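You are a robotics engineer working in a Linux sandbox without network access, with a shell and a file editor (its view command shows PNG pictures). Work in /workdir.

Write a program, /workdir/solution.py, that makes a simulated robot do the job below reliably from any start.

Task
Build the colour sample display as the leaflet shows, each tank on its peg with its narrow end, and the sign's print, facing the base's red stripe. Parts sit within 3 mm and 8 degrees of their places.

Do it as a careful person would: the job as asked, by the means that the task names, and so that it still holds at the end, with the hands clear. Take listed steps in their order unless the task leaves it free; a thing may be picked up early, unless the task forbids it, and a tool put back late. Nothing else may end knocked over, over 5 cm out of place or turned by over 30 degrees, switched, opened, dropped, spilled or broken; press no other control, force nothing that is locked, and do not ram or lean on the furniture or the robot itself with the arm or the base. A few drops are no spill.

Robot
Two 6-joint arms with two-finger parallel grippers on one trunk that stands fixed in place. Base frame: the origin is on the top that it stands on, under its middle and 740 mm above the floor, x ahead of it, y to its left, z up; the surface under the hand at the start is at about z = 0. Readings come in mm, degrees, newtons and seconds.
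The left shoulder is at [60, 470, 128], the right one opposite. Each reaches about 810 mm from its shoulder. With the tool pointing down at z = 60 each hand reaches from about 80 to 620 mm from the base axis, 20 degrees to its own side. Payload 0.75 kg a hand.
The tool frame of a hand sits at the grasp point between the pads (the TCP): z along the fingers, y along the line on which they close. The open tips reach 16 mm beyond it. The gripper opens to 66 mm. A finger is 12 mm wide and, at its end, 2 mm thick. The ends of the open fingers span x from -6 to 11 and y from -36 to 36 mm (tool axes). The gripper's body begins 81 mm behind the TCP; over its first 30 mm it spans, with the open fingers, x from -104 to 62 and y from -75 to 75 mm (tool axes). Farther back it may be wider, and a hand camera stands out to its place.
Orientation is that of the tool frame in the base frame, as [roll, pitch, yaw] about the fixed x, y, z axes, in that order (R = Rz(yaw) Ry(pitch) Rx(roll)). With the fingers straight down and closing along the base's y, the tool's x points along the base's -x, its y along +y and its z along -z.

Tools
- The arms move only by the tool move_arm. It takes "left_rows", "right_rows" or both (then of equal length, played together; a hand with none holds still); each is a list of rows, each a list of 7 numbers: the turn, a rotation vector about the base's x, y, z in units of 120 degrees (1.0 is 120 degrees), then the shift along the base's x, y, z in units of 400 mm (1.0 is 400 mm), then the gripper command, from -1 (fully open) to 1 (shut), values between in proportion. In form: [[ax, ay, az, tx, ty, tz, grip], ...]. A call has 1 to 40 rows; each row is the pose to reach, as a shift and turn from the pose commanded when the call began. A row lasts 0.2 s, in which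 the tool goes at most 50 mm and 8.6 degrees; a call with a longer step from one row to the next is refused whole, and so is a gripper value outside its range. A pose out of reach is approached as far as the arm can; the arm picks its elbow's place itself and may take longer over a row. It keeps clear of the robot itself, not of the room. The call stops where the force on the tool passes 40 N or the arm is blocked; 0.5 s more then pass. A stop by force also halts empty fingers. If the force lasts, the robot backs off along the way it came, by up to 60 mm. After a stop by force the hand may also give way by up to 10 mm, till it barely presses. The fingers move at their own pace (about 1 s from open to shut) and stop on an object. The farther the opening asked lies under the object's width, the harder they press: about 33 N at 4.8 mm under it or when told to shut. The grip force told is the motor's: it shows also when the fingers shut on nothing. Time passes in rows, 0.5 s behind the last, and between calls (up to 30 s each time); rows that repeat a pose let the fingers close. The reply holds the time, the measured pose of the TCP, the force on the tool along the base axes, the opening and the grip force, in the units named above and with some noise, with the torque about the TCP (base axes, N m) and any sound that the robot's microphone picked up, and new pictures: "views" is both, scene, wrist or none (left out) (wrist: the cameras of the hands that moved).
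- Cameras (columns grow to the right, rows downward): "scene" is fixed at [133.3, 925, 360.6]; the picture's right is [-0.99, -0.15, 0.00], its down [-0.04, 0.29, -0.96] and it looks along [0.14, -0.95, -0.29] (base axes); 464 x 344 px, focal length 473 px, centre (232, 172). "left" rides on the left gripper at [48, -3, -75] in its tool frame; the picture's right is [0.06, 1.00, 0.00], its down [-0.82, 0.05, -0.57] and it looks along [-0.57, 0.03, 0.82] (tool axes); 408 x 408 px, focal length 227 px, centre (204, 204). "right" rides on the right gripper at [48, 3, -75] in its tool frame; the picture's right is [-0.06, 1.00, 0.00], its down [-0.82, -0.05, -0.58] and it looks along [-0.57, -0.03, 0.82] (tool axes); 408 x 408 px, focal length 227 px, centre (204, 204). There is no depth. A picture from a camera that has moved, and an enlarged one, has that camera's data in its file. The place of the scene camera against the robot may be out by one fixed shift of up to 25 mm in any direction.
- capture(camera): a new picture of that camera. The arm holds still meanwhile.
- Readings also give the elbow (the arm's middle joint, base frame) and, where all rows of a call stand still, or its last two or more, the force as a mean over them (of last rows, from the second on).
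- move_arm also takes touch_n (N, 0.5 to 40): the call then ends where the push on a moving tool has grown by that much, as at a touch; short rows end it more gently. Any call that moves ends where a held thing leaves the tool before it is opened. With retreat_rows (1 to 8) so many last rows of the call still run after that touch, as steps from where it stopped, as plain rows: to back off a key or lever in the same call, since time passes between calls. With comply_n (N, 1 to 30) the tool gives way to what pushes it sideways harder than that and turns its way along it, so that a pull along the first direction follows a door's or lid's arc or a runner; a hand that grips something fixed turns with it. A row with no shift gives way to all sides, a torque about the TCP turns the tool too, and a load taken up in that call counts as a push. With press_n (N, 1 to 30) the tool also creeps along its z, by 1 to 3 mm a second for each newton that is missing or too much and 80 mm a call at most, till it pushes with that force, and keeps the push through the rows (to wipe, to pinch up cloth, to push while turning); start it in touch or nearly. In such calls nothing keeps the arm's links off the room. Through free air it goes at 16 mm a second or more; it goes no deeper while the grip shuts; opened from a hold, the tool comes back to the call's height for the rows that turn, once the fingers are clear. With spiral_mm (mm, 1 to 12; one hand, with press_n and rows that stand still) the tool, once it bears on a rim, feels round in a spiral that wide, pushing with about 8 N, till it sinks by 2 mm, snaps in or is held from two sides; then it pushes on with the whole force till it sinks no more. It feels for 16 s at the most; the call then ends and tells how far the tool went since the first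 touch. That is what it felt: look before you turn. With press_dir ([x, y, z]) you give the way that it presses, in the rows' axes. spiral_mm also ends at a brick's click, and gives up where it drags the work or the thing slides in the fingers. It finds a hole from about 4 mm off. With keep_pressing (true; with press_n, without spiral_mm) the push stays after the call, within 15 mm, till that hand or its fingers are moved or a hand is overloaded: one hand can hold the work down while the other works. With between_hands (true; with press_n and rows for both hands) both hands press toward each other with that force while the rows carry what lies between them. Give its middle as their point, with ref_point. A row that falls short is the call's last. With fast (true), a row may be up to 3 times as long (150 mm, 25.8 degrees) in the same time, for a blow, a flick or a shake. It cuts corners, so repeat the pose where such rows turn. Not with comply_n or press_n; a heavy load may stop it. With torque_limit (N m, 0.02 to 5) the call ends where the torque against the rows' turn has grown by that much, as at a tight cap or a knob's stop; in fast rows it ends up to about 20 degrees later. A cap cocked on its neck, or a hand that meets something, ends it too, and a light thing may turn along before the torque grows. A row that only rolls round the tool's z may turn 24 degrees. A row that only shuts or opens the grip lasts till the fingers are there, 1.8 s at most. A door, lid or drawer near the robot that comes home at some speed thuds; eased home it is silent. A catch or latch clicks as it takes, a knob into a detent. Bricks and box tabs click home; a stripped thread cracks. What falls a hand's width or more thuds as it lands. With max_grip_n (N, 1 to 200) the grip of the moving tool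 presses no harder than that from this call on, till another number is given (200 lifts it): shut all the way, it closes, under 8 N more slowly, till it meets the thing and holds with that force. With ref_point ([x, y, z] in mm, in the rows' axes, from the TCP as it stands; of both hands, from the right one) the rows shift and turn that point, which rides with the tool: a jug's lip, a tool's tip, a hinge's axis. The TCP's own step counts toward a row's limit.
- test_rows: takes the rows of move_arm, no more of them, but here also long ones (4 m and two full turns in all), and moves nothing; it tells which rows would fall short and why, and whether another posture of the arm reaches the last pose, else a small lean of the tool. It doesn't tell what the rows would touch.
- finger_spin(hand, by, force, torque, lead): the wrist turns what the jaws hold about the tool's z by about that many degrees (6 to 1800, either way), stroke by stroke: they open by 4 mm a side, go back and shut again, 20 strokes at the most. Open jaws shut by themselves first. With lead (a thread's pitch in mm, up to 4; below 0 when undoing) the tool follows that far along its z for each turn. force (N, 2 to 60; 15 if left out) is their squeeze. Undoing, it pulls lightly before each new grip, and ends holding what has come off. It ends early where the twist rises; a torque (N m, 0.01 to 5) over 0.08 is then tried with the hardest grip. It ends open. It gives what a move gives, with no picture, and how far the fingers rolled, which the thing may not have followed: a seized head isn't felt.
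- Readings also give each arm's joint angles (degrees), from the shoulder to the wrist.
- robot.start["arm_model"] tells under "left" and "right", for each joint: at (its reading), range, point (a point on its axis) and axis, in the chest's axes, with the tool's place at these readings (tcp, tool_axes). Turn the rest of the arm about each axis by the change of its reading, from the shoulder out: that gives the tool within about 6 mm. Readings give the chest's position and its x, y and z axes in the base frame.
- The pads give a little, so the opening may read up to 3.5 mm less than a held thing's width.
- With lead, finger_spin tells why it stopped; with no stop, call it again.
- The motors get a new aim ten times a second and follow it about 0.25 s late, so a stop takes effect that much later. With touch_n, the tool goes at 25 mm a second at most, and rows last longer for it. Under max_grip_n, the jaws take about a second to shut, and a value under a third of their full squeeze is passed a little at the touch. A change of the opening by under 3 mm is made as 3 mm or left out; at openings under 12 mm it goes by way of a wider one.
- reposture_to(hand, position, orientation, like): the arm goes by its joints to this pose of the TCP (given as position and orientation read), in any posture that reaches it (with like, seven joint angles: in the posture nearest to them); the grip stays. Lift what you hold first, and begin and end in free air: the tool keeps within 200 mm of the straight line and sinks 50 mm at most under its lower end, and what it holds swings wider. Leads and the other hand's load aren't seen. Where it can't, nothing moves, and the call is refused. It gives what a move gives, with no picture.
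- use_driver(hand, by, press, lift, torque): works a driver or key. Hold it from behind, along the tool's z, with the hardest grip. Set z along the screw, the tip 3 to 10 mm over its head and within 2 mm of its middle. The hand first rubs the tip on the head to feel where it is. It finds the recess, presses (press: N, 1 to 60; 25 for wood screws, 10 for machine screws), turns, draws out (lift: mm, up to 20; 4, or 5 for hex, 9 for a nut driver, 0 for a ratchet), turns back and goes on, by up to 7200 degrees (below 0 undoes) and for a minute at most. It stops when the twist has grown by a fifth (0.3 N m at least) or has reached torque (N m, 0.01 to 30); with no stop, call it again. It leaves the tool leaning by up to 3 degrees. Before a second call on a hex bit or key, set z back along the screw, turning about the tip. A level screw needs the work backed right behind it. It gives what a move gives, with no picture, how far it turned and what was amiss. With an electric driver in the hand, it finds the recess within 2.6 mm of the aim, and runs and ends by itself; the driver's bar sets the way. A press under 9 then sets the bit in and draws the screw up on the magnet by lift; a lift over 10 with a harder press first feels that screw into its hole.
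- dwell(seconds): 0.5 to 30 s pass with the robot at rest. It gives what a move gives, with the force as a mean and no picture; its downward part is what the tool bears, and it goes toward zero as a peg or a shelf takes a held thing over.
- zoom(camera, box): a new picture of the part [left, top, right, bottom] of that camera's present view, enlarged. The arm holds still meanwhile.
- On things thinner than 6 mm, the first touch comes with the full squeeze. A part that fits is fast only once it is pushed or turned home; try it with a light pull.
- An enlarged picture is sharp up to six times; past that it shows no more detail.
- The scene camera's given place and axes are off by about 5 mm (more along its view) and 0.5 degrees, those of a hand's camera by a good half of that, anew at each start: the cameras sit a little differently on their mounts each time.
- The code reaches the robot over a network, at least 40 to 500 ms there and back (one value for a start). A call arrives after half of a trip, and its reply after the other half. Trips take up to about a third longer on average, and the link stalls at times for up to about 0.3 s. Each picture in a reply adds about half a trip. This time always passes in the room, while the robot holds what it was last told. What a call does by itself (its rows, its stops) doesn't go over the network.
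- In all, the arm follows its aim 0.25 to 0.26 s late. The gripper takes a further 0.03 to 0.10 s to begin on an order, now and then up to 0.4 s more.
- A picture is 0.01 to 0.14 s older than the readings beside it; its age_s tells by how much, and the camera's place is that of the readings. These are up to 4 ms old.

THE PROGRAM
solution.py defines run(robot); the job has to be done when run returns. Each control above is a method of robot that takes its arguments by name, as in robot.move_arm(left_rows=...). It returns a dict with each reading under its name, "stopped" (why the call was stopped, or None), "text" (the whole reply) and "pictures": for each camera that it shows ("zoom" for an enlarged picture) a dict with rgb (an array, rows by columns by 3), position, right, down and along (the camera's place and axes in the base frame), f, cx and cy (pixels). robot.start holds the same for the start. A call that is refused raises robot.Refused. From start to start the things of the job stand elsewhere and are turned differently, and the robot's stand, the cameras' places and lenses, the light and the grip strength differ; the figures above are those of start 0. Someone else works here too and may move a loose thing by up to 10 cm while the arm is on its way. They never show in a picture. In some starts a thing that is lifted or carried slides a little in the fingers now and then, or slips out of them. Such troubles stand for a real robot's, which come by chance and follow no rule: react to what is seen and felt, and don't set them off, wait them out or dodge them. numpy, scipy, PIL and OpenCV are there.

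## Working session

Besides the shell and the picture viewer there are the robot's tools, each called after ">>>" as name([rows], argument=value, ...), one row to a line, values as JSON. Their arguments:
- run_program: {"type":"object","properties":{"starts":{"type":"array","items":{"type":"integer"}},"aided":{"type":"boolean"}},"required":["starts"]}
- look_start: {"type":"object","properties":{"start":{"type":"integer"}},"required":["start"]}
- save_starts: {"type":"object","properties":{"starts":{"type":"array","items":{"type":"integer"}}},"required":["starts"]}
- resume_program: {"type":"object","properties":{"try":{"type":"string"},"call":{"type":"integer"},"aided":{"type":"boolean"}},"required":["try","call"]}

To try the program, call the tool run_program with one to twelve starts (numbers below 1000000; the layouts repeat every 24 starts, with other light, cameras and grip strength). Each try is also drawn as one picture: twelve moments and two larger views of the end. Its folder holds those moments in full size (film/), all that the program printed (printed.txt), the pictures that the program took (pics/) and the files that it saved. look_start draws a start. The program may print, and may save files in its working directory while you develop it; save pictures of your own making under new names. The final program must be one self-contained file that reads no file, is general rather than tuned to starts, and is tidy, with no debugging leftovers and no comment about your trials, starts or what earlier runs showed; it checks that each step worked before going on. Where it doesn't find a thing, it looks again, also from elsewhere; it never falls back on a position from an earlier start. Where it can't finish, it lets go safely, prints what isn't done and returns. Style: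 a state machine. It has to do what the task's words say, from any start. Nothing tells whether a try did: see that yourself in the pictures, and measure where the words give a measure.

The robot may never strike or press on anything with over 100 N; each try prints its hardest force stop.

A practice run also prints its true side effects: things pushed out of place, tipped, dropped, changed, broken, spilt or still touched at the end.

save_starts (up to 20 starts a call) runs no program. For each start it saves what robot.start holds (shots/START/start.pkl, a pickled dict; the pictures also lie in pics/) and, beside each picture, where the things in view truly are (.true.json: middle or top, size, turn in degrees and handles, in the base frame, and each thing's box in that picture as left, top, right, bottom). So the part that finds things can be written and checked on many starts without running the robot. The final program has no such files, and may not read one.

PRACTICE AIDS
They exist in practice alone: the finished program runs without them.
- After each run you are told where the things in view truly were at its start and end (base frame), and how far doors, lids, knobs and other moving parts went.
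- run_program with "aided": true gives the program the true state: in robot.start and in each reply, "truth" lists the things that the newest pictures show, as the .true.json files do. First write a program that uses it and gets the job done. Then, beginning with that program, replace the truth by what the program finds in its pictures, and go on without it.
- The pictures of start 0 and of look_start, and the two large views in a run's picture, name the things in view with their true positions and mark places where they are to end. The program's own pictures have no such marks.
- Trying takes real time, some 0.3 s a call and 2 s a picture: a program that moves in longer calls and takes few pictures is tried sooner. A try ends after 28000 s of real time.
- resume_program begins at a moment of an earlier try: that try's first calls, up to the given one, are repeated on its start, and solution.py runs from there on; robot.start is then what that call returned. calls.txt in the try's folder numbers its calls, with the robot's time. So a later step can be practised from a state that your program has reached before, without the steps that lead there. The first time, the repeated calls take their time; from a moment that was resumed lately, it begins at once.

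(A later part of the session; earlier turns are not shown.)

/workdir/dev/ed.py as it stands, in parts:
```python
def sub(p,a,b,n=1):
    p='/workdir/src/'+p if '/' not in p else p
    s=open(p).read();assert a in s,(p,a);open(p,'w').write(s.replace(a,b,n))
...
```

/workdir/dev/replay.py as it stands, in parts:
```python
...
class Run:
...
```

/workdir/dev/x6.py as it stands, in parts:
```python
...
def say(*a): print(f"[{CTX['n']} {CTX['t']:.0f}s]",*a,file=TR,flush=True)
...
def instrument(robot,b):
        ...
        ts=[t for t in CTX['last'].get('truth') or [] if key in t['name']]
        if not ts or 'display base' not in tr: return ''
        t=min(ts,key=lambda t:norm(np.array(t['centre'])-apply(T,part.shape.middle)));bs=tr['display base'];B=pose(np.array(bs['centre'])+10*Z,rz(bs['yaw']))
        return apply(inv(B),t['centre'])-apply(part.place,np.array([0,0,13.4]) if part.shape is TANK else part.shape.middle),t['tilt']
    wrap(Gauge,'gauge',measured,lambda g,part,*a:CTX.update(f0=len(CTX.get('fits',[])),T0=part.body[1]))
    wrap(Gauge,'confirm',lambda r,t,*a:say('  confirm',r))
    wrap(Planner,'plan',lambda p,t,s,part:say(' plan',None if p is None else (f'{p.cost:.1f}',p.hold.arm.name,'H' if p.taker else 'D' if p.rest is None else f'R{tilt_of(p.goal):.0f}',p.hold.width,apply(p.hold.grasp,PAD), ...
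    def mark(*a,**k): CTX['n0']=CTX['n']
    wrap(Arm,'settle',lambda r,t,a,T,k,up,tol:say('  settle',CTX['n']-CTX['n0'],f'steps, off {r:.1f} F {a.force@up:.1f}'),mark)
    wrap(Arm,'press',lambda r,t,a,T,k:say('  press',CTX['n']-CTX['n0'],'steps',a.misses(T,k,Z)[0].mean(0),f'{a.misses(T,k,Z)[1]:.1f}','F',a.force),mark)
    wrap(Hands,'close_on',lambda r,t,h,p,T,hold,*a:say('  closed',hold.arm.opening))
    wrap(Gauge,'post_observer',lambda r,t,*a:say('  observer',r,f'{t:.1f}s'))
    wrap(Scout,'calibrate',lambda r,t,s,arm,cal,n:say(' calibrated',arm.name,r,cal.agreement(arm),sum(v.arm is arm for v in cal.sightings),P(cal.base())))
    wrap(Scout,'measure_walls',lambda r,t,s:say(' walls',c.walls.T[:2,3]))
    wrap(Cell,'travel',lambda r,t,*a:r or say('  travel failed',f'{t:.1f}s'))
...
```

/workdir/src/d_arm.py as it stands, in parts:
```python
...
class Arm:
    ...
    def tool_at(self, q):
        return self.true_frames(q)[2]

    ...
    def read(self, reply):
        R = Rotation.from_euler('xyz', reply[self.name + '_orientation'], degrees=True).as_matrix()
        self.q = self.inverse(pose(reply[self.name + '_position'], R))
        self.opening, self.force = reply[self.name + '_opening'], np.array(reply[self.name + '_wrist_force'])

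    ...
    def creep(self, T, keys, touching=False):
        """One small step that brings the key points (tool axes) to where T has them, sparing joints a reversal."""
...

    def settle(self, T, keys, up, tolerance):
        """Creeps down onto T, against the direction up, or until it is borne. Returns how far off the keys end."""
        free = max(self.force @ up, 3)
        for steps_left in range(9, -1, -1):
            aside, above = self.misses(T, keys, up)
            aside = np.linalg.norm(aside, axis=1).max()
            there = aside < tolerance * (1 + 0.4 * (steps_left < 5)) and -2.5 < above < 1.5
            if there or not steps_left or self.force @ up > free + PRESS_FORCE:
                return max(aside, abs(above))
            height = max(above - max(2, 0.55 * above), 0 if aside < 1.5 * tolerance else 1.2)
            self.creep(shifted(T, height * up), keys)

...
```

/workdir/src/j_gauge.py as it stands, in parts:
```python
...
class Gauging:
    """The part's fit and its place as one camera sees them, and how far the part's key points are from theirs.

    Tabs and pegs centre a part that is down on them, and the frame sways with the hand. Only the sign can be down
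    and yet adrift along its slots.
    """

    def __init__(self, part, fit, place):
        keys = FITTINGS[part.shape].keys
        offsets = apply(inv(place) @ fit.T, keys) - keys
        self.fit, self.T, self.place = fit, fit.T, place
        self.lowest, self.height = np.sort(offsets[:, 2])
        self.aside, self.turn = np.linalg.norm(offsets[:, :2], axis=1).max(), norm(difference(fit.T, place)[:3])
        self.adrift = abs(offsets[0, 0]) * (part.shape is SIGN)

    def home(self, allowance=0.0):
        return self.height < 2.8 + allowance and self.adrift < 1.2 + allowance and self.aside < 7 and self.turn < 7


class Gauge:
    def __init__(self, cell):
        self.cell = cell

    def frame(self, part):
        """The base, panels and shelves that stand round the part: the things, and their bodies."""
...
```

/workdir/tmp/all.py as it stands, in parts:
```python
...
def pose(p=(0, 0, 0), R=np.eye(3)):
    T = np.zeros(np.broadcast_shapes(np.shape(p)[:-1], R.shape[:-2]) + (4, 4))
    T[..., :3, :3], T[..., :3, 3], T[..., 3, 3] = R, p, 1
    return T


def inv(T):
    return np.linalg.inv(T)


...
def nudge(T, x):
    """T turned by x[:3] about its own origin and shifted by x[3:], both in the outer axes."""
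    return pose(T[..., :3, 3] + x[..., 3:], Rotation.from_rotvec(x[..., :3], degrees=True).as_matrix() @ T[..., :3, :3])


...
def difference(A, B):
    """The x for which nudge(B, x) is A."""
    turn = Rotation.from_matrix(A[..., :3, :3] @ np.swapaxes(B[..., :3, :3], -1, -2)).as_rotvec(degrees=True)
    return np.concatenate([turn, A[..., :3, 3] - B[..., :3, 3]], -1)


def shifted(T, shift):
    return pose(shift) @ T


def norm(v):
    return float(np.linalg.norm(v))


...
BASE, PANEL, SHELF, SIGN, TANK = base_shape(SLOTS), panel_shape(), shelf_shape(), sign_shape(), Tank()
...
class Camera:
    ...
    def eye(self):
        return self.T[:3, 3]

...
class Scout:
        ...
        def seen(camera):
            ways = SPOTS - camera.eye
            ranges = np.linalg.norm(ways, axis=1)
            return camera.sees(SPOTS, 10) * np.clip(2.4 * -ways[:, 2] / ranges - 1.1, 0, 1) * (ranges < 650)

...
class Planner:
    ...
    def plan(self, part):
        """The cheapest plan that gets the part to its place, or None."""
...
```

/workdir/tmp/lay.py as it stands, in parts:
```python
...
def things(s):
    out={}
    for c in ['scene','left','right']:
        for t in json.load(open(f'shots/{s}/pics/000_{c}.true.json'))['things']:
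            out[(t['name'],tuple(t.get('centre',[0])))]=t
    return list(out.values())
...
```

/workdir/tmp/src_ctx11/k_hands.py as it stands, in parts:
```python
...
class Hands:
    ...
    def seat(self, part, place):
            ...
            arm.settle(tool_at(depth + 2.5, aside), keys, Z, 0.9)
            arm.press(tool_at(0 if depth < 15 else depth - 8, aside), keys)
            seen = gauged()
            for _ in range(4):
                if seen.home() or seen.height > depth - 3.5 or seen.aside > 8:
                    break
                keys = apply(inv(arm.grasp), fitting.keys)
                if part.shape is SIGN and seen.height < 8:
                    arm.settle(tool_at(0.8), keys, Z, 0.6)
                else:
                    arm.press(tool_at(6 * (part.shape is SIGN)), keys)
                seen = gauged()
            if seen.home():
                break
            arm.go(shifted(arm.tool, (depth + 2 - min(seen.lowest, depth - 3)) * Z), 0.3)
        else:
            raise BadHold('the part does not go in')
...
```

```bash
cd /workdir/dev; python3 - <<'E'
from replay import *
np.set_printoptions(precision=1,suppress=True,linewidth=200)
R=Run('25_159')
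for n in range(660,672):
    nm,k,r=R.calls[n]
    rows=k.get('left_rows')
    print(n,nm,r.get('time'),r.get('left_position'),r.get('left_orientation'),r.get('left_opening'),r.get('left_wrist_force'),None if rows is None else len(rows), (r.get('text') or '')[:0])
print(R.calls[669][1]['left_rows'] and np.array(R.calls[669][1]['left_rows'])*[120,120,120,400,400,400,1])
from PIL import Image
ims=[Image.fromarray(list(R.calls[n][2]['pictures'].values())[0]['rgb']).resize((400,400)) for n in (665,666,670,671)]
S=Image.new('RGB',(1600,400))
for i,im in enumerate(ims): S.paste(im,(400*i,0))
S.save('../tmp/v.png')
E
```

```text
660 move_arm 1055.7 [207.4, 8.0, 160.9] [-178.8, -21.8, -115.7] 1.8 [-1.7, -1.2, 2.8] 2 
661 move_arm 1056.8 [208.0, 8.9, 160.3] [-179.0, -21.7, -115.6] 1.8 [-4.1, 2.7, 1.4] 2 
662 move_arm 1057.8 [208.1, 9.0, 160.3] [-179.0, -21.8, -115.7] 1.8 [-2.7, 1.8, 1.9] 2 
663 move_arm 1058.8 [207.9, 7.8, 160.0] [-179.3, -21.9, -115.7] 1.8 [-8.5, 10.8, -2.2] 2 
664 move_arm 1059.9 [208.3, 8.1, 160.5] [-179.0, -21.8, -115.8] 1.8 [0.0, -7.5, 0.6] 2 
665 capture None None None None None None 
666 zoom None None None None None None 
667 move_arm 1062.5 [208.6, 8.3, 160.6] [-178.8, -21.8, -115.8] 1.8 [1.7, -7.2, 0.6] 2 
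668 move_arm 1063.5 [215.6, 9.0, 161.2] [-178.1, -21.8, -115.4] 18.0 [4.0, -8.0, 0.3] 1 
669 move_arm 1065.4 [215.5, 7.9, 231.7] [-178.4, -21.9, -115.3] 18.0 [-1.1, 0.8, -3.6] 6 
670 zoom None None None None None None 
671 zoom None None None None None None 
[[-0.4 -0.4  0.2  1.9 -0.9  7.4  0.5]
 [-0.8 -0.7  0.5  3.3 -1.6 22.5  0.5]
 [-0.7 -0.5  0.4  1.2 -1.3 37.7  0.5]
 [-0.4 -0.2  0.3 -0.8 -1.2 53.   0.5]
 [-0.1  0.1  0.2 -2.8 -1.2 68.3  0.5]
 [-0.   0.2  0.2 -3.5 -1.2 73.6  0.5]]
```

View /workdir/tmp/v.png

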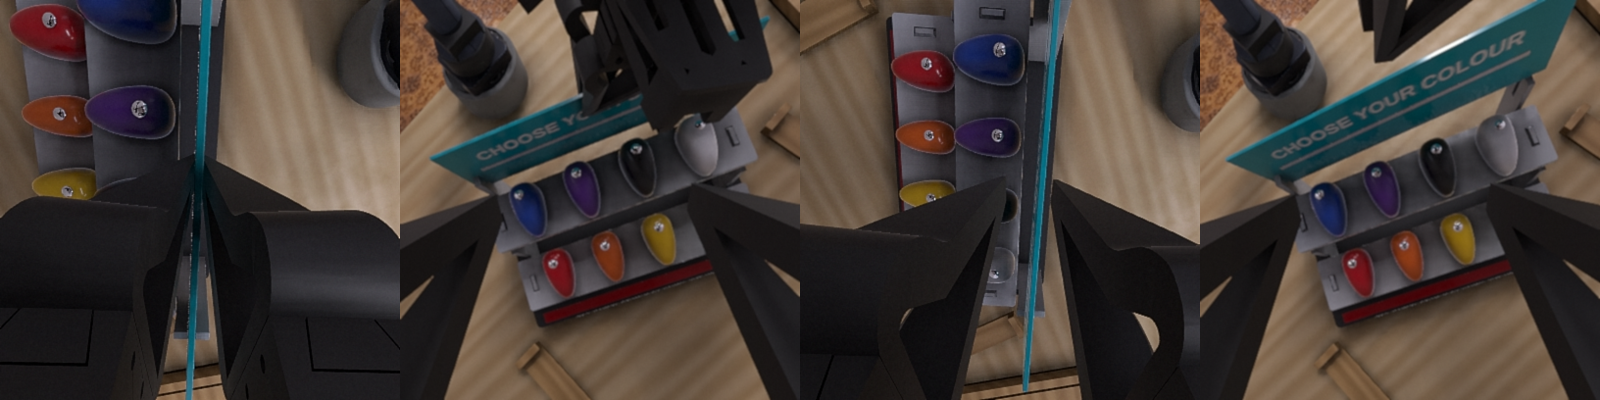

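```bash
cd /workdir/dev; cat > w1.py <<'E'
"""how far the hand springs when it lets go"""
from replay import *
import glob,collections
np.set_printoptions(precision=1,suppress=True,linewidth=200)
out=collections.defaultdict(list)
for run in sys.argv[1:]:
  for d in sorted(glob.glob(f'../runs/0{run}_start*')):
    s=d.split('start')[1];R=Run(f'{run}_{s}');last={};st=None;n=0
    for nm,k,r in R.L[1:]:
        if nm=='note':
            if k[0]=='state': st=k[1];part=k[3]['part']
            continue
        n+=1
        if nm!='move_arm': continue
        for a in('left','right'):
            rows=k.get(a+'_rows')
            if rows and a in last and last[a][1]==1 and rows[-1][6]<1 and len(rows)==1 and st in('seat','hand_over','relay'):
                out[st,R.cell.things[part].name.split()[-1]].append((round(norm(np.array(r[a+'_position'])-last[a][0]),1),f'{run}_{s}:{n}'))
            if rows: last[a]=np.array(r[a+'_position']),rows[-1][6]
for k,v in sorted(out.items()):
    x=np.array([a for a,_ in v]);print(k,len(v),np.percentile(x,[50,75,90,97]),sorted(v)[::-1][:5])
E
python3 w1.py 24 25 26 27
```

```text
('hand_over', 'panel') 26 [0.4 0.8 1.2 1.6] [(1.7, '25_158:133'), (1.6, '26_163:127'), (1.3, '25_159:88'), (1.2, '27_172:133'), (1.2, '26_162:134')]
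('hand_over', 'shelf') 2 [0.3 0.3 0.3 0.3] [(0.3, '27_181:209'), (0.3, '25_157:209')]
('hand_over', 'sign') 6 [0.3 0.6 1.1 1.4] [(1.6, '24_144:580'), (0.6, '25_149:586'), (0.4, '27_176:647'), (0.2, '26_168:598'), (0.1, '25_152:718')]
('relay', 'shelf') 1 [2.5 2.5 2.5 2.5] [(2.5, '25_158:223')]
('relay', 'tank') 121 [0.8 1.4 2.3 4.6] [(8.0, '24_141:503'), (6.8, '27_174:512'), (4.8, '27_180:554'), (4.8, '26_171:303'), (4.5, '26_165:531')]
('seat', 'panel') 96 [0.9 1.3 2.1 2.5] [(4.2, '27_177:139'), (3.2, '25_151:142'), (3.0, '27_177:103'), (2.4, '26_164:104'), (2.4, '24_136:136')]
('seat', 'shelf') 96 [0.6 1.2 1.7 2.6] [(3.3, '26_165:197'), (3.3, '24_139:241'), (2.8, '25_149:219'), (2.6, '26_161:194'), (2.5, '24_147:228')]
('seat', 'sign') 49 [0.9 1.2 2.2 5.7] [(13.7, '26_163:622'), (7.1, '25_159:668'), (3.9, '25_159:722'), (3.6, '26_169:627'), (3.3, '26_161:638')]
('seat', 'tank') 384 [0.9 1.3 2.  3.1] [(5.0, '27_174:485'), (4.7, '27_174:578'), (4.7, '26_166:407'), (4.7, '24_140:534'), (4.5, '24_141:616')]
```

```bash
cd /workdir; for r in 026_start163 026_start169 026_start161; do sed -n '/== seat sign/,$p' runs/$r/trace.txt | cut -c1-200 | sed 's/ true .*//; s/a0.* rel/rel/' | tail -13 | head -11; echo; done; cd dev; python3 - <<'E'
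from replay import *
np.set_printoptions(precision=1,suppress=True,linewidth=200)
R=Run('26_163');c=np.zeros(3)
for n in range(592,624):
    nm,k,r=R.calls[n]
    if nm=='move_arm' and 'left_rows' in k:
        c=c+np.array(k['left_rows'][-1][3:6])*400
        p=np.array(r['left_position'])
        if n==592 or 'c0' not in dir(): c0=p-c
        print(n,p,'cmd-pos',c+c0-p,r['left_wrist_force'],r['left_opening'])
E
```

```text
[587 936s]   gauge rel [ 0.1  0.2  0.   1.3  0.3 17.5]
[594 946s]   press 7 steps [0.1 0.3 0. ] -1.6 F [-4.3  9.2 -0.6]
[596 946s]   gauge rel [-0.2 -0.2  0.1 -0.2 -0.1  4.5]
[598 950s]   settle 2 steps, off 1.3 F 4.9
[600 950s]   gauge rel [ 0.1  0.9  0.1 -0.2 -0.1  2.7]
[607 958s]   settle 7 steps, off 2.0 F 12.5
[609 958s]   gauge rel [ 0.2  0.6  0.   1.  -0.4  3.2]
[618 970s]   settle 9 steps, off 2.4 F 14.6
[620 970s]   gauge rel [-0.6  0.1 -0.1  0.7 -0.1  1.8]
[625 976s]   gauge rel [ 0.3 -0.   0.1  0.  -0.2 -0. ]
[625 976s]   confirm True

[600 1058s]   gauge rel [ 0.2  0.4  0.1  1.  -0.  76.6]
[603 1062s]   gauge rel [-0.3  0.6 -0.2  0.8 -1.6 38.1]
[607 1069s]   settle 4 steps, off 0.9 F 2.6
[611 1074s]   press 4 steps [-0.4  1.5  0. ] -3.3 F [ 0.7 -1.4  2.7]
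[613 1074s]   gauge rel [-0.3  0.1  0.1 -1.4 -0.6 16.2]
[616 1079s]   press 3 steps [-0.8  2.5  0. ] -1.9 F [ 2.  -0.6  2.4]
[618 1079s]   gauge rel [ 0.   0.6  0.1 -2.9 -0.4  4.1]
[623 1087s]   settle 5 steps, off 1.2 F 11.8
[625 1087s]   gauge rel [-0.2  0.   0.1  0.7  0.2  2. ]
[630 1094s]   gauge rel [ 0.5 -0.   0.  -1.6  0.1  1.6]
[630 1094s]   confirm True

[606 1079s]   gauge rel [ 0.2 -0.8 -0.3  0.   2.4 80.4]
[609 1083s]   gauge rel [-0.   0.2  0.3  0.6  0.9 41.8]
[615 1092s]   settle 6 steps, off 1.0 F 1.4
[618 1096s]   press 3 steps [-0.8  1.5  0. ] -2.9 F [-1.9  1.1  0. ]
[620 1096s]   gauge rel [-0.3  0.7  0.2 -1.7 -0.5 17.4]
[623 1101s]   press 3 steps [-0.6  1.6  0. ] -2.8 F [  7.  -10.5   1. ]
[625 1101s]   gauge rel [-0.3  0.6  0.3 -1.7 -0.7  3.5]
[634 1113s]   settle 9 steps, off 1.6 F 8.0
[636 1113s]   gauge rel [-0.2  0.1  0.1  0.4  0.1  2. ]
[641 1119s]   gauge rel [ 0.8 -0.3  0.1  0.5  0.2  0.7]
[641 1119s]   confirm True

592 [287.5  -7.9 153.5] cmd-pos [0. 0. 0.] [0.2, -1.0, 3.0] 1.8
593 [287.3  -7.5 150.5] cmd-pos [ 0.4 -0.8 -0.4] [-1.3, 2.0, 3.5] 1.8
594 [287.3  -7.4 150.2] cmd-pos [ 1.2 -2.5  1.3] [-4.3, 9.2, -0.6] 1.8
597 [287.5  -7.6 149.1] cmd-pos [-2.8 -4.5  0.5] [-3.8, 8.8, 1.1] 1.8
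598 [287.3  -8.3 147.9] cmd-pos [-3.8 -2.5 -4.2] [-1.2, 4.2, 4.9] 1.8
601 [287.1  -8.6 147.7] cmd-pos [-0.2  0.6  6.9] [3.3, -10.3, 4.8] 1.8
602 [286.9  -8.3 147.6] cmd-pos [0.2 1.1 5.2] [4.4, -10.0, 6.2] 1.8
603 [286.9  -7.8 147.6] cmd-pos [ 1.6 -0.8 -0.3] [-5.8, 7.9, 0.1] 1.8
604 [287.3  -7.9 147.6] cmd-pos [-2.7 -2.5 -0.9] [-3.3, 7.6, 0.6] 1.8
605 [287.3  -8.  147.6] cmd-pos [-2.7 -2.2 -2.6] [-1.5, 4.1, 4.2] 1.8
606 [287.4  -8.4 147.7] cmd-pos [-2.8 -1.4 -4.5] [-4.2, 7.8, 2.4] 1.8
607 [287.6  -9.3 147.9] cmd-pos [-3.8  1.1 -8.5] [2.8, -2.9, 12.5] 1.8
610 [286.9  -6.7 147.8] cmd-pos [1.  2.4 2.9] [3.4, -10.4, 5.9] 1.8
611 [287.   -7.8 147.9] cmd-pos [1.8 2.5 1.7] [2.9, -9.8, 7.4] 1.8
612 [287.2  -8.4 147.7] cmd-pos [ 2.7  2.7 -7.7] [-1.0, -1.4, 9.5] 1.8
613 [287.3  -8.4 147.8] cmd-pos [ 4.   1.7 -6. ] [-6.2, 8.4, 4.1] 1.8
614 [287.4  -8.3 147.7] cmd-pos [ 4.4  2.4 -7.2] [-6.5, 6.8, 5.1] 1.8
615 [287.4  -8.2 147.7] cmd-pos [ 4.9  2.9 -8.4] [-4.7, 5.2, 7.1] 1.8
616 [287.5  -8.1 147.7] cmd-pos [ 5.3  3.3 -9.6] [-5.7, 6.8, 5.4] 1.8
617 [287.5  -8.1 147.7] cmd-pos [  5.    5.2 -13.5] [-2.7, 0.1, 11.3] 1.8
618 [287.6  -8.2 147.7] cmd-pos [  5.3   5.6 -14.7] [-0.2, -6.1, 14.6] 1.8
621 [287.6  -8.3 147.7] cmd-pos [  4.8   5.  -12.2] [-2.5, -0.8, 10.6] 1.8
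622 [292.9  -2.4 136.5] cmd-pos [-0.5 -0.9 -1. ] [-1.1, -0.2, 2.7] 17.7
623 [295.6  -0.4 210.8] cmd-pos [-5.8 -4.5  4.3] [-5.3, 11.7, -5.0] 17.7
```

```bash
cd /workdir; cat > dev/e1.py <<'E'
from ed import *
sub('d_arm.py','def settle(self, T, keys, up, tolerance):','def settle(self, T, keys, up, tolerance, touching=False):')
sub('d_arm.py','self.creep(shifted(T, height * up), keys)','self.creep(shifted(T, height * up), keys, touching)')
sub('j_gauge.py','''    and yet adrift along its slots.
''','''    and yet adrift along its slots. It may be let go a little high, as it then drops home in them.
''')
sub('j_gauge.py','''        self.adrift = abs(offsets[0, 0]) * (part.shape is SIGN)

    def home(self, allowance=0.0):
        return self.height < 2.8 + allowance and self.adrift < 1.2 + allowance and self.aside < 7 and self.turn < 7
''','''        self.adrift = abs(offsets[0, 0]) * (part.shape is SIGN)
        self.highest = 4.3 if part.shape is SIGN and part.holder is not None else 2.8

    def home(self, allowance=0.0):
        return self.height - self.highest < allowance and self.adrift - 1.2 < allowance and max(self.aside, self.turn) < 7

    def slid_home(self, height):
        """The part's pose once it is moved, in the plane of its slots only, to that height over its place."""
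        x = difference(inv(self.place) @ self.T, np.eye(4))
        return self.place @ nudge(pose(height * Z), x * (1, 0, 1, 0, 1, 0))
''')
sub('j_gauge.py','''        return self.height - self.highest < allowance and self.adrift - 1.2 < allowance and max(self.aside, self.turn) < 7
''','''        return max(self.height - self.highest, self.adrift - 1.2) < allowance and self.aside < 7 and self.turn < 7
''')
sub('k_hands.py','arm.settle(tool_at(0.8), keys, Z, 0.6)','arm.settle(seen.slid_home(1.2) @ arm.grasp, keys, Z, 0.6, touching=True)')
E
python3 -c "import sys;sys.path.insert(0,'dev');exec(open('dev/e1.py').read())"; awk 'length>120{print FILENAME":"FNR": "length": "$0}' src/*.py
sed -i 's/lambda r,t,a,T,k,up,tol:say/lambda r,t,a,T,k,up,tol,**kw:say/' dev/x6.py
python3 dev/build.py; cd dev; timeout 300 python3 f1.py 3; cd ..; python3 dev/build.py dev/x6.py; grep -n "== find_part sign" runs/026_start163/trace.txt runs/025_start159/trace.txt runs/027_start180/trace.txt runs/026_start169/trace.txt runs/026_start161/trace.txt; ls dev/x*.py; cat dev/x7.py 2>/dev/null | head -30
```

```text
3 13 calls 474 rows 1871 58s ['shelf: the fingers did not get round the part', 'blue tank: the fingers did not get round the part', 'blue tank: the fingers did not get round the part']
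runs/026_start163/trace.txt:243:[550 886s] == find_part sign
runs/025_start159/trace.txt:252:[571 951s] == find_part sign
runs/025_start159/trace.txt:285:[671 1065s] == find_part sign
runs/027_start180/trace.txt:261:[585 997s] == find_part sign
runs/026_start169/trace.txt:255:[580 1008s] == find_part sign
runs/026_start161/trace.txt:265:[586 1037s] == find_part sign
dev/x1.py
dev/x10.py
dev/x2.py
dev/x3.py
dev/x4.py
dev/x5.py
dev/x6.py
dev/x7.py
dev/x8.py
dev/x9.py
def collide(robot,b):
    c=b.cell;a=c.right;a.follow(PARKED[None]);out=[];rng=c.rng
    for i in range(100000):
        if len(out)>=1100: break
        if len(out)<700: r,az=rng.uniform(105,200),rng.uniform(-50,110)*RAD;p=a.shoulder*(1,1,0)+(r*np.cos(az),r*np.sin(az),rng.uniform(5,220))
        else: p=rng.uniform((40,-220,5),(200,60,250))
        T=pose(p,upright(rng.uniform(-180,180),rng.uniform(-45,55),rng.uniform(-35,35)))
        if a.room(T)<3: continue
        x=difference(T,a.forward(a.aim))/([120]*3+[400]*3)
        try: r=robot._r.test_rows(right_rows=[[*map(float,x),-1.0]])
        except robot.Refused as e: say(e);continue
        out.append((T,a.inverse(T),r['text']))
    pickle.dump(out,open('collide.pkl','wb'))
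def drops(robot,b):
    c=b.cell;rng=np.random.default_rng(int(robot.start['left_position'][0]*10))
    def true(part): return next((t for t in CTX['last'].get('truth') or [] if part.colour+' sample' in t['name']),None)
    for part in c.tanks:
        for trial in range(4):
            try:
                b.part=part
                if not b.scout.find(part): break
                hs=[(a,b.planner.usable(a,part,part.T,FITTINGS[TANK].holds[0])) for a in c.arms];hs=[(a,h) for a,h in hs if len(h.poses)]
                if not hs: break
                a,h=min(hs,key=lambda x:x[1].costs[0]);b.hands.pick(part,h.hold(a))
                spot=next(T for T in b.planner.spots(part,[a]) if b.planner.can_leave(a,part,T) and gaps(placed(T[None],np.zeros((1,4))),c.obstacles(part),99)[0]>45)
                for _ in range(50):
                    tool=nudge(shifted(spot@a.grasp,rng.uniform(70,130)*Z),np.r_[rng.normal(0,12+12*trial,2),0,0,0,0])
                    if a.room(tool)>5 and c.clearance(a,a.joints_for(tool)[None])[0]>10: break
                b.hands.reach(a,tool);a.way_out=None;T0=part.body[1];b.hands.let_go(a);robot.dwell(seconds=2);part.T=spot
                t=None
```

```bash
cd /workdir; sed -i 's/seen.slid_home(1.2)/seen.slid_home(0.8)/' src/k_hands.py; cat > dev/x11.py <<'E'
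def signs(robot,b):
    c=b.cell;n=[0];choose=b.choose_part
    for t in c.tanks: b.abandoned[t]='skipped'
    def choose_part():
        if c.sign.seated and n[0]<5:
            n[0]+=1;c.sign.seated=False;b.setbacks[c.sign]=0
            b.planner.failed.append((c.sign,b.plan.hold) if b.plan else (None,None));say('== again');b.part=c.sign
            return b.make_plan
        return choose()
    b.choose_part=choose_part
HOOKS={'cell':signs}
E
python3 dev/build.py dev/x6.py dev/x11.py
```

```text
(no output)
```

>>> run_program(starts=[163,159,180,169,161,151], aided=true)

```text
start 163: the program ran to its end; ended at 824 s after 525 calls; force stops 0; side effects: none; picture: runs/028_start163/film.png
truly, at the start (base frame, mm): black display base middle [213.0, -20.0, 10.0], turned -82.0 degrees; stepped side panel middle [338.0, 326.0, 64.0], turned -96.0 degrees; stepped side panel middle [342.0, 370.0, 64.0], turned -96.0 degrees; pegged shelf middle [462.0, 59.0, 7.0], turned 100.0 degrees; pegged shelf middle [303.0, -269.0, 23.0], turned 8.0 degrees; red sample tank middle [651.0, -356.0, 13.0], turned 144.0 degrees; orange sample tank middle [396.0, -159.0, 13.0], turned 90.0 degrees; yellow sample tank middle [461.0, -370.0, 13.0], turned -56.0 degrees; green sample tank middle [168.0, -360.0, 13.0], turned -36.0 degrees; blue sample tank middle [481.0, -255.0, 13.0], turned -154.0 degrees; purple sample tank middle [419.0, -454.0, 13.0], turned -39.0 degrees; black sample tank middle [264.0, -391.0, 13.0], turned -53.0 degrees; white sample tank middle [498.0, -446.0, 13.0], turned 73.0 degrees; teal header sign middle [325.0, 282.0, 40.0], turned -6.0 degrees; shelf rest middle [303.0, -269.0, 8.0], turned 8.0 degrees; shelf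 rest middle [352.0, 208.0, 8.0], turned -4.0 degrees
truly, at the end (base frame, mm): black display base middle [213.0, -20.0, 10.0], turned -82.0 degrees; stepped side panel middle [205.0, 94.0, 66.0], turned -82.0 degrees; stepped side panel middle [239.0, -131.0, 66.0], turned -82.0 degrees; pegged shelf middle [178.0, -25.0, 57.0], turned 98.0 degrees; pegged shelf middle [241.0, -16.0, 95.0], turned 98.0 degrees; red sample tank middle [651.0, -356.0, 13.0], turned 144.0 degrees; orange sample tank middle [396.0, -159.0, 13.0], turned 90.0 degrees; yellow sample tank middle [461.0, -370.0, 13.0], turned -56.0 degrees; green sample tank middle [168.0, -360.0, 13.0], turned -36.0 degrees; blue sample tank middle [481.0, -255.0, 13.0], turned -154.0 degrees; purple sample tank middle [419.0, -454.0, 13.0], turned -39.0 degrees; black sample tank middle [264.0, -391.0, 13.0], turned -53.0 degrees; white sample tank middle [498.0, -446.0, 13.0], turned 73.0 degrees; teal header sign middle [282.0, -10.0, 132.0], turned -82.0 degrees; teal vinyl stripe middle [402.0, 486.0, 70.0], turned -180.0 degrees; short black film piece middle [380.0, 562.0, 70.0], turned -180.0 degrees
Not done: blue tank, skipped.
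Not done: purple tank, skipped.
Not done: black tank, skipped.
Not done: white tank, skipped.
Not done: red tank, skipped.
Not done: orange tank, skipped.
Not done: yellow tank, skipped.
Not done: green tank, skipped.

start 159: the program ran to its end; ended at 863 s after 566 calls; force stops 0; side effects: none; picture: runs/028_start159/film.png
truly, at the start (base frame, mm): black display base middle [271.0, -20.0, 10.0], turned 63.0 degrees; stepped side panel middle [355.0, 338.0, 64.0], turned -102.0 degrees; stepped side panel middle [364.0, 382.0, 64.0], turned -102.0 degrees; pegged shelf middle [396.0, 195.0, 23.0], turned 3.0 degrees; pegged shelf middle [283.0, -234.0, 22.0], turned -1.0 degrees; red sample tank middle [374.0, -366.0, 13.0], turned -7.0 degrees; orange sample tank middle [632.0, -227.0, 13.0], turned -49.0 degrees; yellow sample tank middle [261.0, -524.0, 13.0], turned -96.0 degrees; green sample tank middle [363.0, -507.0, 13.0], turned 117.0 degrees; blue sample tank middle [230.0, -334.0, 13.0], turned 69.0 degrees; purple sample tank middle [594.0, -331.0, 13.0], turned 139.0 degrees; black sample tank middle [289.0, -400.0, 13.0], turned 113.0 degrees; white sample tank middle [470.0, -58.0, 13.0], turned -163.0 degrees; teal header sign middle [336.0, 296.0, 40.0], turned -12.0 degrees; shelf rest middle [380.0, -220.0, 8.0], turned 0.0 degrees; sample display leaflet middle [651.0, 58.0, 133.0], turned -93.0 degrees
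truly, at the end (base frame, mm): black display base middle [272.0, -20.0, 10.0], turned 63.0 degrees; stepped side panel middle [212.0, -118.0, 66.0], turned 63.0 degrees; stepped side panel middle [315.0, 86.0, 66.0], turned 63.0 degrees; pegged shelf middle [303.0, -37.0, 57.0], turned -117.0 degrees; pegged shelf middle [246.0, -7.0, 95.0], turned 63.0 degrees; red sample tank middle [374.0, -366.0, 13.0], turned -7.0 degrees; orange sample tank middle [632.0, -227.0, 13.0], turned -49.0 degrees; yellow sample tank middle [261.0, -524.0, 13.0], turned -96.0 degrees; green sample tank middle [363.0, -507.0, 13.0], turned 117.0 degrees; blue sample tank middle [230.0, -334.0, 13.0], turned 69.0 degrees; purple sample tank middle [594.0, -331.0, 13.0], turned 139.0 degrees; black sample tank middle [289.0, -400.0, 13.0], turned 113.0 degrees; white sample tank middle [470.0, -58.0, 13.0], turned -163.0 degrees; teal header sign middle [209.0, 13.0, 132.0], turned 63.0 degrees; teal vinyl stripe middle [402.0, 486.0, 70.0], turned -180.0 degrees; short black film piece middle [380.0, 562.0, 70.0], turned -180.0 degrees
Not done: blue tank, skipped.
Not done: purple tank, skipped.
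Not done: black tank, skipped.
Not done: white tank, skipped.
Not done: red tank, skipped.
Not done: orange tank, skipped.
Not done: yellow tank, skipped.
Not done: green tank, skipped.

start 180: the program ran to its end; ended at 820 s after 502 calls; force stops 0; side effects: none; picture: runs/028_start180/film.png
truly, at the start (base frame, mm): black display base middle [253.0, -3.0, 10.0], turned 94.0 degrees; stepped side panel middle [326.0, 377.0, 64.0], turned -88.0 degrees; stepped side panel middle [325.0, 422.0, 64.0], turned -88.0 degrees; pegged shelf middle [296.0, 239.0, 23.0], turned -8.0 degrees; pegged shelf middle [462.0, -238.0, 22.0], turned 120.0 degrees; red sample tank middle [390.0, -475.0, 13.0], turned -151.0 degrees; orange sample tank middle [432.0, -46.0, 13.0], turned 16.0 degrees; yellow sample tank middle [672.0, -299.0, 13.0], turned 9.0 degrees; green sample tank middle [591.0, -431.0, 13.0], turned 143.0 degrees; blue sample tank middle [321.0, -353.0, 13.0], turned -54.0 degrees; purple sample tank middle [217.0, -309.0, 13.0], turned 148.0 degrees; black sample tank middle [208.0, -386.0, 13.0], turned -93.0 degrees; white sample tank middle [94.0, -112.0, 13.0], turned -75.0 degrees; teal header sign middle [319.0, 332.0, 40.0], turned 2.0 degrees; shelf rest middle [371.0, -223.0, 8.0], turned 3.0 degrees; slotted rack middle [317.0, 377.0, 9.0], turned -88.0 degrees
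truly, at the end (base frame, mm): black display base middle [253.0, -3.0, 10.0], turned 94.0 degrees; stepped side panel middle [251.0, -117.0, 66.0], turned 94.0 degrees; stepped side panel middle [236.0, 110.0, 66.0], turned 94.0 degrees; pegged shelf middle [289.0, -1.0, 57.0], turned -86.0 degrees; pegged shelf middle [225.0, -4.0, 95.0], turned -86.0 degrees; red sample tank middle [390.0, -475.0, 13.0], turned -151.0 degrees; orange sample tank middle [432.0, -46.0, 13.0], turned 16.0 degrees; yellow sample tank middle [672.0, -299.0, 13.0], turned 9.0 degrees; green sample tank middle [591.0, -431.0, 13.0], turned 143.0 degrees; blue sample tank middle [321.0, -353.0, 13.0], turned -54.0 degrees; purple sample tank middle [217.0, -309.0, 13.0], turned 148.0 degrees; black sample tank middle [208.0, -386.0, 13.0], turned -93.0 degrees; white sample tank middle [94.0, -112.0, 13.0], turned -75.0 degrees; teal header sign middle [182.0, -6.0, 132.0], turned 94.0 degrees; teal vinyl stripe middle [402.0, 486.0, 70.0], turned -180.0 degrees; short black film piece middle [380.0, 562.0, 70.0], turned -180.0 degrees
Not done: blue tank, skipped.
Not done: purple tank, skipped.
Not done: black tank, skipped.
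Not done: white tank, skipped.
Not done: red tank, skipped.
Not done: orange tank, skipped.
Not done: yellow tank, skipped.
Not done: green tank, skipped.

start 169: the program ran to its end; ended at 810 s after 468 calls; force stops 0; side effects: none; picture: runs/028_start169/film.png
truly, at the start (base frame, mm): black display base middle [311.0, 57.0, 10.0], turned -82.0 degrees; stepped side panel middle [299.0, 362.0, 64.0], turned -85.0 degrees; stepped side panel middle [296.0, 407.0, 64.0], turned -85.0 degrees; pegged shelf middle [504.0, 121.0, 15.0], turned -92.0 degrees; pegged shelf middle [400.0, -178.0, 23.0], turned 1.0 degrees; red sample tank middle [236.0, -158.0, 13.0], turned 168.0 degrees; orange sample tank middle [210.0, -284.0, 13.0], turned -86.0 degrees; yellow sample tank middle [436.0, -480.0, 13.0], turned -110.0 degrees; green sample tank middle [286.0, -262.0, 13.0], turned 1.0 degrees; blue sample tank middle [395.0, -307.0, 13.0], turned 97.0 degrees; purple sample tank middle [143.0, -362.0, 13.0], turned -54.0 degrees; black sample tank middle [356.0, -395.0, 13.0], turned 10.0 degrees; white sample tank middle [492.0, -269.0, 13.0], turned -101.0 degrees; teal header sign middle [294.0, 317.0, 40.0], turned 5.0 degrees; shelf rest middle [395.0, 248.0, 8.0], turned 3.0 degrees; shelf rest middle [400.0, -178.0, 8.0], turned 1.0 degrees
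truly, at the end (base frame, mm): black display base middle [311.0, 56.0, 10.0], turned -82.0 degrees; stepped side panel middle [303.0, 171.0, 66.0], turned -82.0 degrees; stepped side panel middle [337.0, -55.0, 66.0], turned -82.0 degrees; pegged shelf middle [338.0, 60.0, 95.0], turned -81.0 degrees; pegged shelf middle [275.0, 51.0, 57.0], turned -81.0 degrees; red sample tank middle [236.0, -158.0, 13.0], turned 168.0 degrees; orange sample tank middle [210.0, -284.0, 13.0], turned -86.0 degrees; yellow sample tank middle [436.0, -480.0, 13.0], turned -110.0 degrees; green sample tank middle [286.0, -262.0, 13.0], turned 1.0 degrees; blue sample tank middle [395.0, -307.0, 13.0], turned 97.0 degrees; purple sample tank middle [143.0, -362.0, 13.0], turned -54.0 degrees; black sample tank middle [356.0, -395.0, 13.0], turned 10.0 degrees; white sample tank middle [492.0, -269.0, 13.0], turned -101.0 degrees; teal header sign middle [380.0, 66.0, 132.0], turned -82.0 degrees; teal vinyl stripe middle [402.0, 536.0, 70.0], turned -180.0 degrees; slotted rack middle [289.0, 362.0, 9.0], turned -85.0 degrees
Not done: blue tank, skipped.
Not done: purple tank, skipped.
Not done: black tank, skipped.
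Not done: white tank, skipped.
Not done: red tank, skipped.
Not done: orange tank, skipped.
Not done: yellow tank, skipped.
Not done: green tank, skipped.

start 161: the program ran to its end; ended at 887 s after 546 calls; force stops 0; side effects: none; picture: runs/028_start161/film.png
truly, at the start (base frame, mm): black display base middle [293.0, 31.0, 10.0], turned -80.0 degrees; stepped side panel middle [316.0, 413.0, 64.0], turned -87.0 degrees; stepped side panel middle [314.0, 458.0, 64.0], turned -87.0 degrees; pegged shelf middle [280.0, 254.0, 23.0], turned -5.0 degrees; pegged shelf middle [391.0, -185.0, 23.0], turned 3.0 degrees; red sample tank middle [639.0, -210.0, 13.0], turned 110.0 degrees; orange sample tank middle [53.0, -188.0, 13.0], turned 151.0 degrees; yellow sample tank middle [484.0, -406.0, 13.0], turned -5.0 degrees; green sample tank middle [237.0, -328.0, 13.0], turned 32.0 degrees; blue sample tank middle [149.0, -201.0, 13.0], turned -52.0 degrees; purple sample tank middle [464.0, -30.0, 13.0], turned 112.0 degrees; black sample tank middle [324.0, -308.0, 13.0], turned 11.0 degrees; white sample tank middle [421.0, -370.0, 13.0], turned 46.0 degrees; teal header sign middle [310.0, 368.0, 40.0], turned 3.0 degrees; shelf rest middle [352.0, 238.0, 8.0], turned -11.0 degrees; sample display leaflet middle [641.0, 89.0, 133.0], turned -94.0 degrees
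truly, at the end (base frame, mm): black display base middle [294.0, 31.0, 10.0], turned -80.0 degrees; stepped side panel middle [282.0, 145.0, 66.0], turned -79.0 degrees; stepped side panel middle [323.0, -80.0, 66.0], turned -80.0 degrees; pegged shelf middle [321.0, 36.0, 95.0], turned -80.0 degrees; pegged shelf middle [258.0, 24.0, 57.0], turned -80.0 degrees; red sample tank middle [639.0, -210.0, 13.0], turned 110.0 degrees; orange sample tank middle [53.0, -188.0, 13.0], turned 151.0 degrees; yellow sample tank middle [484.0, -406.0, 13.0], turned -5.0 degrees; green sample tank middle [237.0, -328.0, 13.0], turned 32.0 degrees; blue sample tank middle [149.0, -201.0, 13.0], turned -52.0 degrees; purple sample tank middle [464.0, -30.0, 13.0], turned 112.0 degrees; black sample tank middle [324.0, -308.0, 13.0], turned 11.0 degrees; white sample tank middle [421.0, -370.0, 13.0], turned 46.0 degrees; teal header sign middle [362.0, 43.0, 132.0], turned -79.0 degrees; teal vinyl stripe middle [402.0, 536.0, 70.0], turned -180.0 degrees; slotted rack middle [307.0, 413.0, 9.0], turned -87.0 degrees
Not done: blue tank, skipped.
Not done: purple tank, skipped.
Not done: black tank, skipped.
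Not done: white tank, skipped.
Not done: red tank, skipped.
Not done: orange tank, skipped.
Not done: yellow tank, skipped.
Not done: green tank, skipped.

start 151: the program ran to its end; ended at 1017 s after 530 calls; force stops 0; side effects: none; picture: runs/028_start151/film.png
truly, at the start (base frame, mm): black display base middle [271.0, 36.0, 10.0], turned -87.0 degrees; stepped side panel middle [442.0, 392.0, 64.0], turned -86.0 degrees; stepped side panel middle [439.0, 437.0, 64.0], turned -86.0 degrees; pegged shelf middle [277.0, 242.0, 23.0], turned 1.0 degrees; pegged shelf middle [192.0, -170.0, 23.0], turned -7.0 degrees; red sample tank middle [376.0, -386.0, 13.0], turned 160.0 degrees; orange sample tank middle [610.0, -208.0, 13.0], turned 12.0 degrees; yellow sample tank middle [514.0, -234.0, 13.0], turned -60.0 degrees; green sample tank middle [140.0, -320.0, 13.0], turned -100.0 degrees; blue sample tank middle [415.0, -8.0, 13.0], turned -97.0 degrees; purple sample tank middle [527.0, -377.0, 13.0], turned 81.0 degrees; black sample tank middle [225.0, -402.0, 13.0], turned 105.0 degrees; white sample tank middle [390.0, -278.0, 13.0], turned -70.0 degrees; teal header sign middle [437.0, 347.0, 40.0], turned 4.0 degrees; shelf rest middle [234.0, -187.0, 8.0], turned -5.0 degrees; shelf rest middle [277.0, 242.0, 8.0], turned 1.0 degrees
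truly, at the end (base frame, mm): black display base middle [271.0, 36.0, 10.0], turned -87.0 degrees; stepped side panel middle [273.0, 151.0, 66.0], turned -87.0 degrees; stepped side panel middle [287.0, -77.0, 66.0], turned -87.0 degrees; pegged shelf middle [299.0, 38.0, 95.0], turned 94.0 degrees; pegged shelf middle [235.0, 34.0, 57.0], turned 93.0 degrees; red sample tank middle [376.0, -386.0, 13.0], turned 160.0 degrees; orange sample tank middle [610.0, -208.0, 13.0], turned 12.0 degrees; yellow sample tank middle [514.0, -234.0, 13.0], turned -60.0 degrees; green sample tank middle [140.0, -320.0, 13.0], turned -100.0 degrees; blue sample tank middle [415.0, -8.0, 13.0], turned -97.0 degrees; purple sample tank middle [527.0, -377.0, 13.0], turned 81.0 degrees; black sample tank middle [225.0, -402.0, 13.0], turned 105.0 degrees; white sample tank middle [390.0, -278.0, 13.0], turned -70.0 degrees; teal header sign middle [341.0, 42.0, 132.0], turned -87.0 degrees; teal vinyl stripe middle [352.0, 536.0, 70.0], turned -180.0 degrees; short black film piece middle [330.0, 612.0, 70.0], turned -180.0 degrees
Not done: blue tank, skipped.
Not done: purple tank, skipped.
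Not done: black tank, skipped.
Not done: white tank, skipped.
Not done: red tank, skipped.
Not done: orange tank, skipped.
Not done: yellow tank, skipped.
Not done: green tank, skipped.
```

```bash
cd /workdir/dev; python3 w1.py 28 | grep sign; python3 - <<'E'
import re,glob
for f in sorted(glob.glob('/workdir/runs/028_start*/trace.txt')):
    s=open(f).read();print(f.split('/')[-2],re.findall(r'SETBACK (.*?) open',s))
    for seg in s.split('== seat sign')[1:]:
        seg=seg.split('confirm')[0]
        g=re.findall(r'rel \[([^\]]*)\] true (?:\(array\(\[([^\]]*)\])?',seg)
        x=lambda t:(' '.join(t[0].split()[3:6]),' '.join(t[1].replace(',',' ').split()))
        print('  presses',seg.count('press'),'settles',re.findall(r'settle (\d)',seg)[1:],'held',x(g[-2]),'free',x(g[-1]))
E
```

```text
('seat', 'sign') 36 [0.7 1.  1.3 1.4] [(1.6, '28_163:281'), (1.4, '28_169:303'), (1.3, '28_180:497'), (1.3, '28_161:366'), (1.3, '28_159:395')]
028_start151 []
  presses 3 settles ['2'] held ('0.2 -0.3 1.7', '0.7 0.1 1.') free ('0.1 0.2 0.', '-0.3 0.1 0.')
  presses 3 settles ['5'] held ('-0.7 0.5 3.2', '-1.3 0.2 5.') free ('-1.9 0.5 -0.1', '-2.3 0.2 0.')
  presses 2 settles ['2'] held ('0.2 0.7 2.5', '-0.3 1.1 5.') free ('0.1 0.3 -0.', '0.7 1.1 0.')
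  presses 2 settles ['1', '4', '2'] held ('-0.4 0.5 1.8', '-1.3 0.2 0.') free ('-0.8 0.4 0.4', '-1.3 0.2 0.')
  presses 3 settles ['5'] held ('-1. 0.1 3.4', '-1.3 0.2 4.') free ('-0.8 0.2 0.', '-2.3 0.2 0.')
  presses 2 settles [] held ('-1.2 0.4 1.4', '-1.3 0.2 3.') free ('-1.5 0.4 -0.1', '-2.3 0.2 0.')
028_start159 []
  presses 5 settles ['2'] held ('-0.3 0.2 3.1', '-1. 0.2 5.') free ('0.1 0.7 0.', '-1. 0.2 0.')
  presses 2 settles ['5'] held ('1. 1.3 2.1', '-0.1 0.7 4.') free ('-0.3 0.1 0.', '-0.1 0.7 0.')
  presses 2 settles [] held ('0.7 -0.3 2.8', '0.4 -0.2 4.') free ('-0. 0. 0.', '0.4 -0.2 0.')
  presses 3 settles ['5'] held ('-1.1 0.1 2.5', '-1.9 -0.2 2.') free ('-0.7 0.7 0.2', '-1. 0.2 0.')
  presses 3 settles ['3', '1'] held ('-0. 0.5 2.', '0.4 -0.2 1.') free ('0.2 1. 0.4', '0.4 -0.2 0.')
  presses 2 settles ['6'] held ('0.4 1.4 1.2', '-0.1 0.7 0.') free ('0.6 1.7 0.4', '0.8 1.1 0.')
028_start161 []
  presses 2 settles ['7'] held ('-0.1 0.4 0.1', '0.2 0. 0.') free ('-0. 0. 0.2', '0.2 0. 0.')
  presses 2 settles [] held ('-0.3 -0.5 3.', '-0.8 0.2 2.') free ('-0.4 -0.3 0.4', '-0.8 0.2 0.')
  presses 2 settles [] held ('-1.1 0.4 3.2', '-1.8 0.4 3.') free ('-0.1 0. 0.2', '-2. -0.6 0.')
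  presses 2 settles [] held ('0.5 -1.1 2.6', '1.3 0.8 1.') free ('-0.1 -1.2 0.7', '0.2 0. 0.')
  presses 5 settles ['5', '2', '1', '9', '3'] held ('-0.4 -0.5 3.1', '0.2 0. 1.') free ('-0.4 -0.4 0.3', '-0.8 0.2 0.')
  presses 2 settles [] held ('0.9 0.5 3.1', '1.1 -0.1 3.') free ('0.4 -0.1 -0.', '-0. -0.9 0.')
028_start163 []
  presses 2 settles ['1', '1'] held ('0.5 -0.4 1.6', '0.8 0.6 0.') free ('0.5 -0.8 0.7', '0.8 0.6 0.')
  presses 2 settles ['1'] held ('-0. -0.2 2.', '-1.3 -0.1 4.') free ('-0.2 0. -0.2', '-1.3 -0.1 0.')
  presses 2 settles ['6'] held ('0. 0. 1.5', '-1.3 -0.1 3.') free ('-0.1 0.2 -0.', '-1.2 0.8 0.')
  presses 3 settles ['9'] held ('0.5 -0.2 3.1', '1.8 0.4 6.') free ('-0.1 -0.2 -0.', '1.8 0.4 0.')
  presses 2 settles [] held ('-0.8 0.5 3.9', '-1.2 0.8 5.') free ('-0.4 0.3 -0.1', '-1.3 -0.1 0.')
  presses 2 settles ['6'] held ('-0.1 -1. 2.2', '-1.3 -0.1 1.') free ('-0.2 -0.7 0.3', '-0.3 -0.3 0.')
028_start169 []
  presses 2 settles [] held ('1. -0.4 3.9', '-0.2 0.7 2.') free ('0.3 0.1 -0.', '-0.2 0.7 0.')
  presses 2 settles [] held ('0.8 -0.2 2.3', '0.8 0.6 1.') free ('0.3 -0. 0.', '0.7 -0.4 0.')
  presses 2 settles [] held ('0.3 -0.1 3.3', '-0.3 -0.3 1.') free ('1.2 -0.8 0.8', '0.7 -0.4 0.')
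  presses 2 settles ['1'] held ('0.1 -0.7 1.5', '-0.3 -0.3 0.') free ('0.2 -0.3 0.4', '-0.3 -0.3 0.')
  presses 2 settles [] held ('-1.2 -0.2 2.3', '-3.3 0.1 0.') free ('-0.3 0.1 0.5', '-3.3 0.1 0.')
  presses 2 settles ['2'] held ('-0.3 -0.8 1.7', '-0.3 -0.3 0.') free ('-0. -0.8 0.', '-0.3 -0.3 0.')
028_start180 []
  presses 2 settles [] held ('-0.7 -0.2 3.4', '-0.1 0.2 2.') free ('-0.9 -0.1 0.1', '-1.1 0.2 0.')
  presses 2 settles ['1'] held ('-0.3 0.1 1.9', '-0.1 0.2 3.') free ('0.1 0.1 -0.', '-0.1 0.2 0.')
  presses 2 settles ['5'] held ('-0.5 0.7 1.', '-0. 1.2 0.') free ('-0.3 0.5 0.1', '-0. 1.2 0.')
  presses 2 settles ['1'] held ('0.7 -0. 2.1', '0.9 0.1 1.') free ('0.4 -0. 0.3', '0.9 0.1 0.')
  presses 2 settles ['2'] held ('0.1 -0.2 1.1', '0.8 -0.9 0.') free ('0.1 -0. 0.4', '0.9 0.1 0.')
  presses 2 settles ['4'] held ('1. 0.6 1.5', '-0. 1.2 1.') free ('1. 0.4 0.4', '2. 1. 0.')
```

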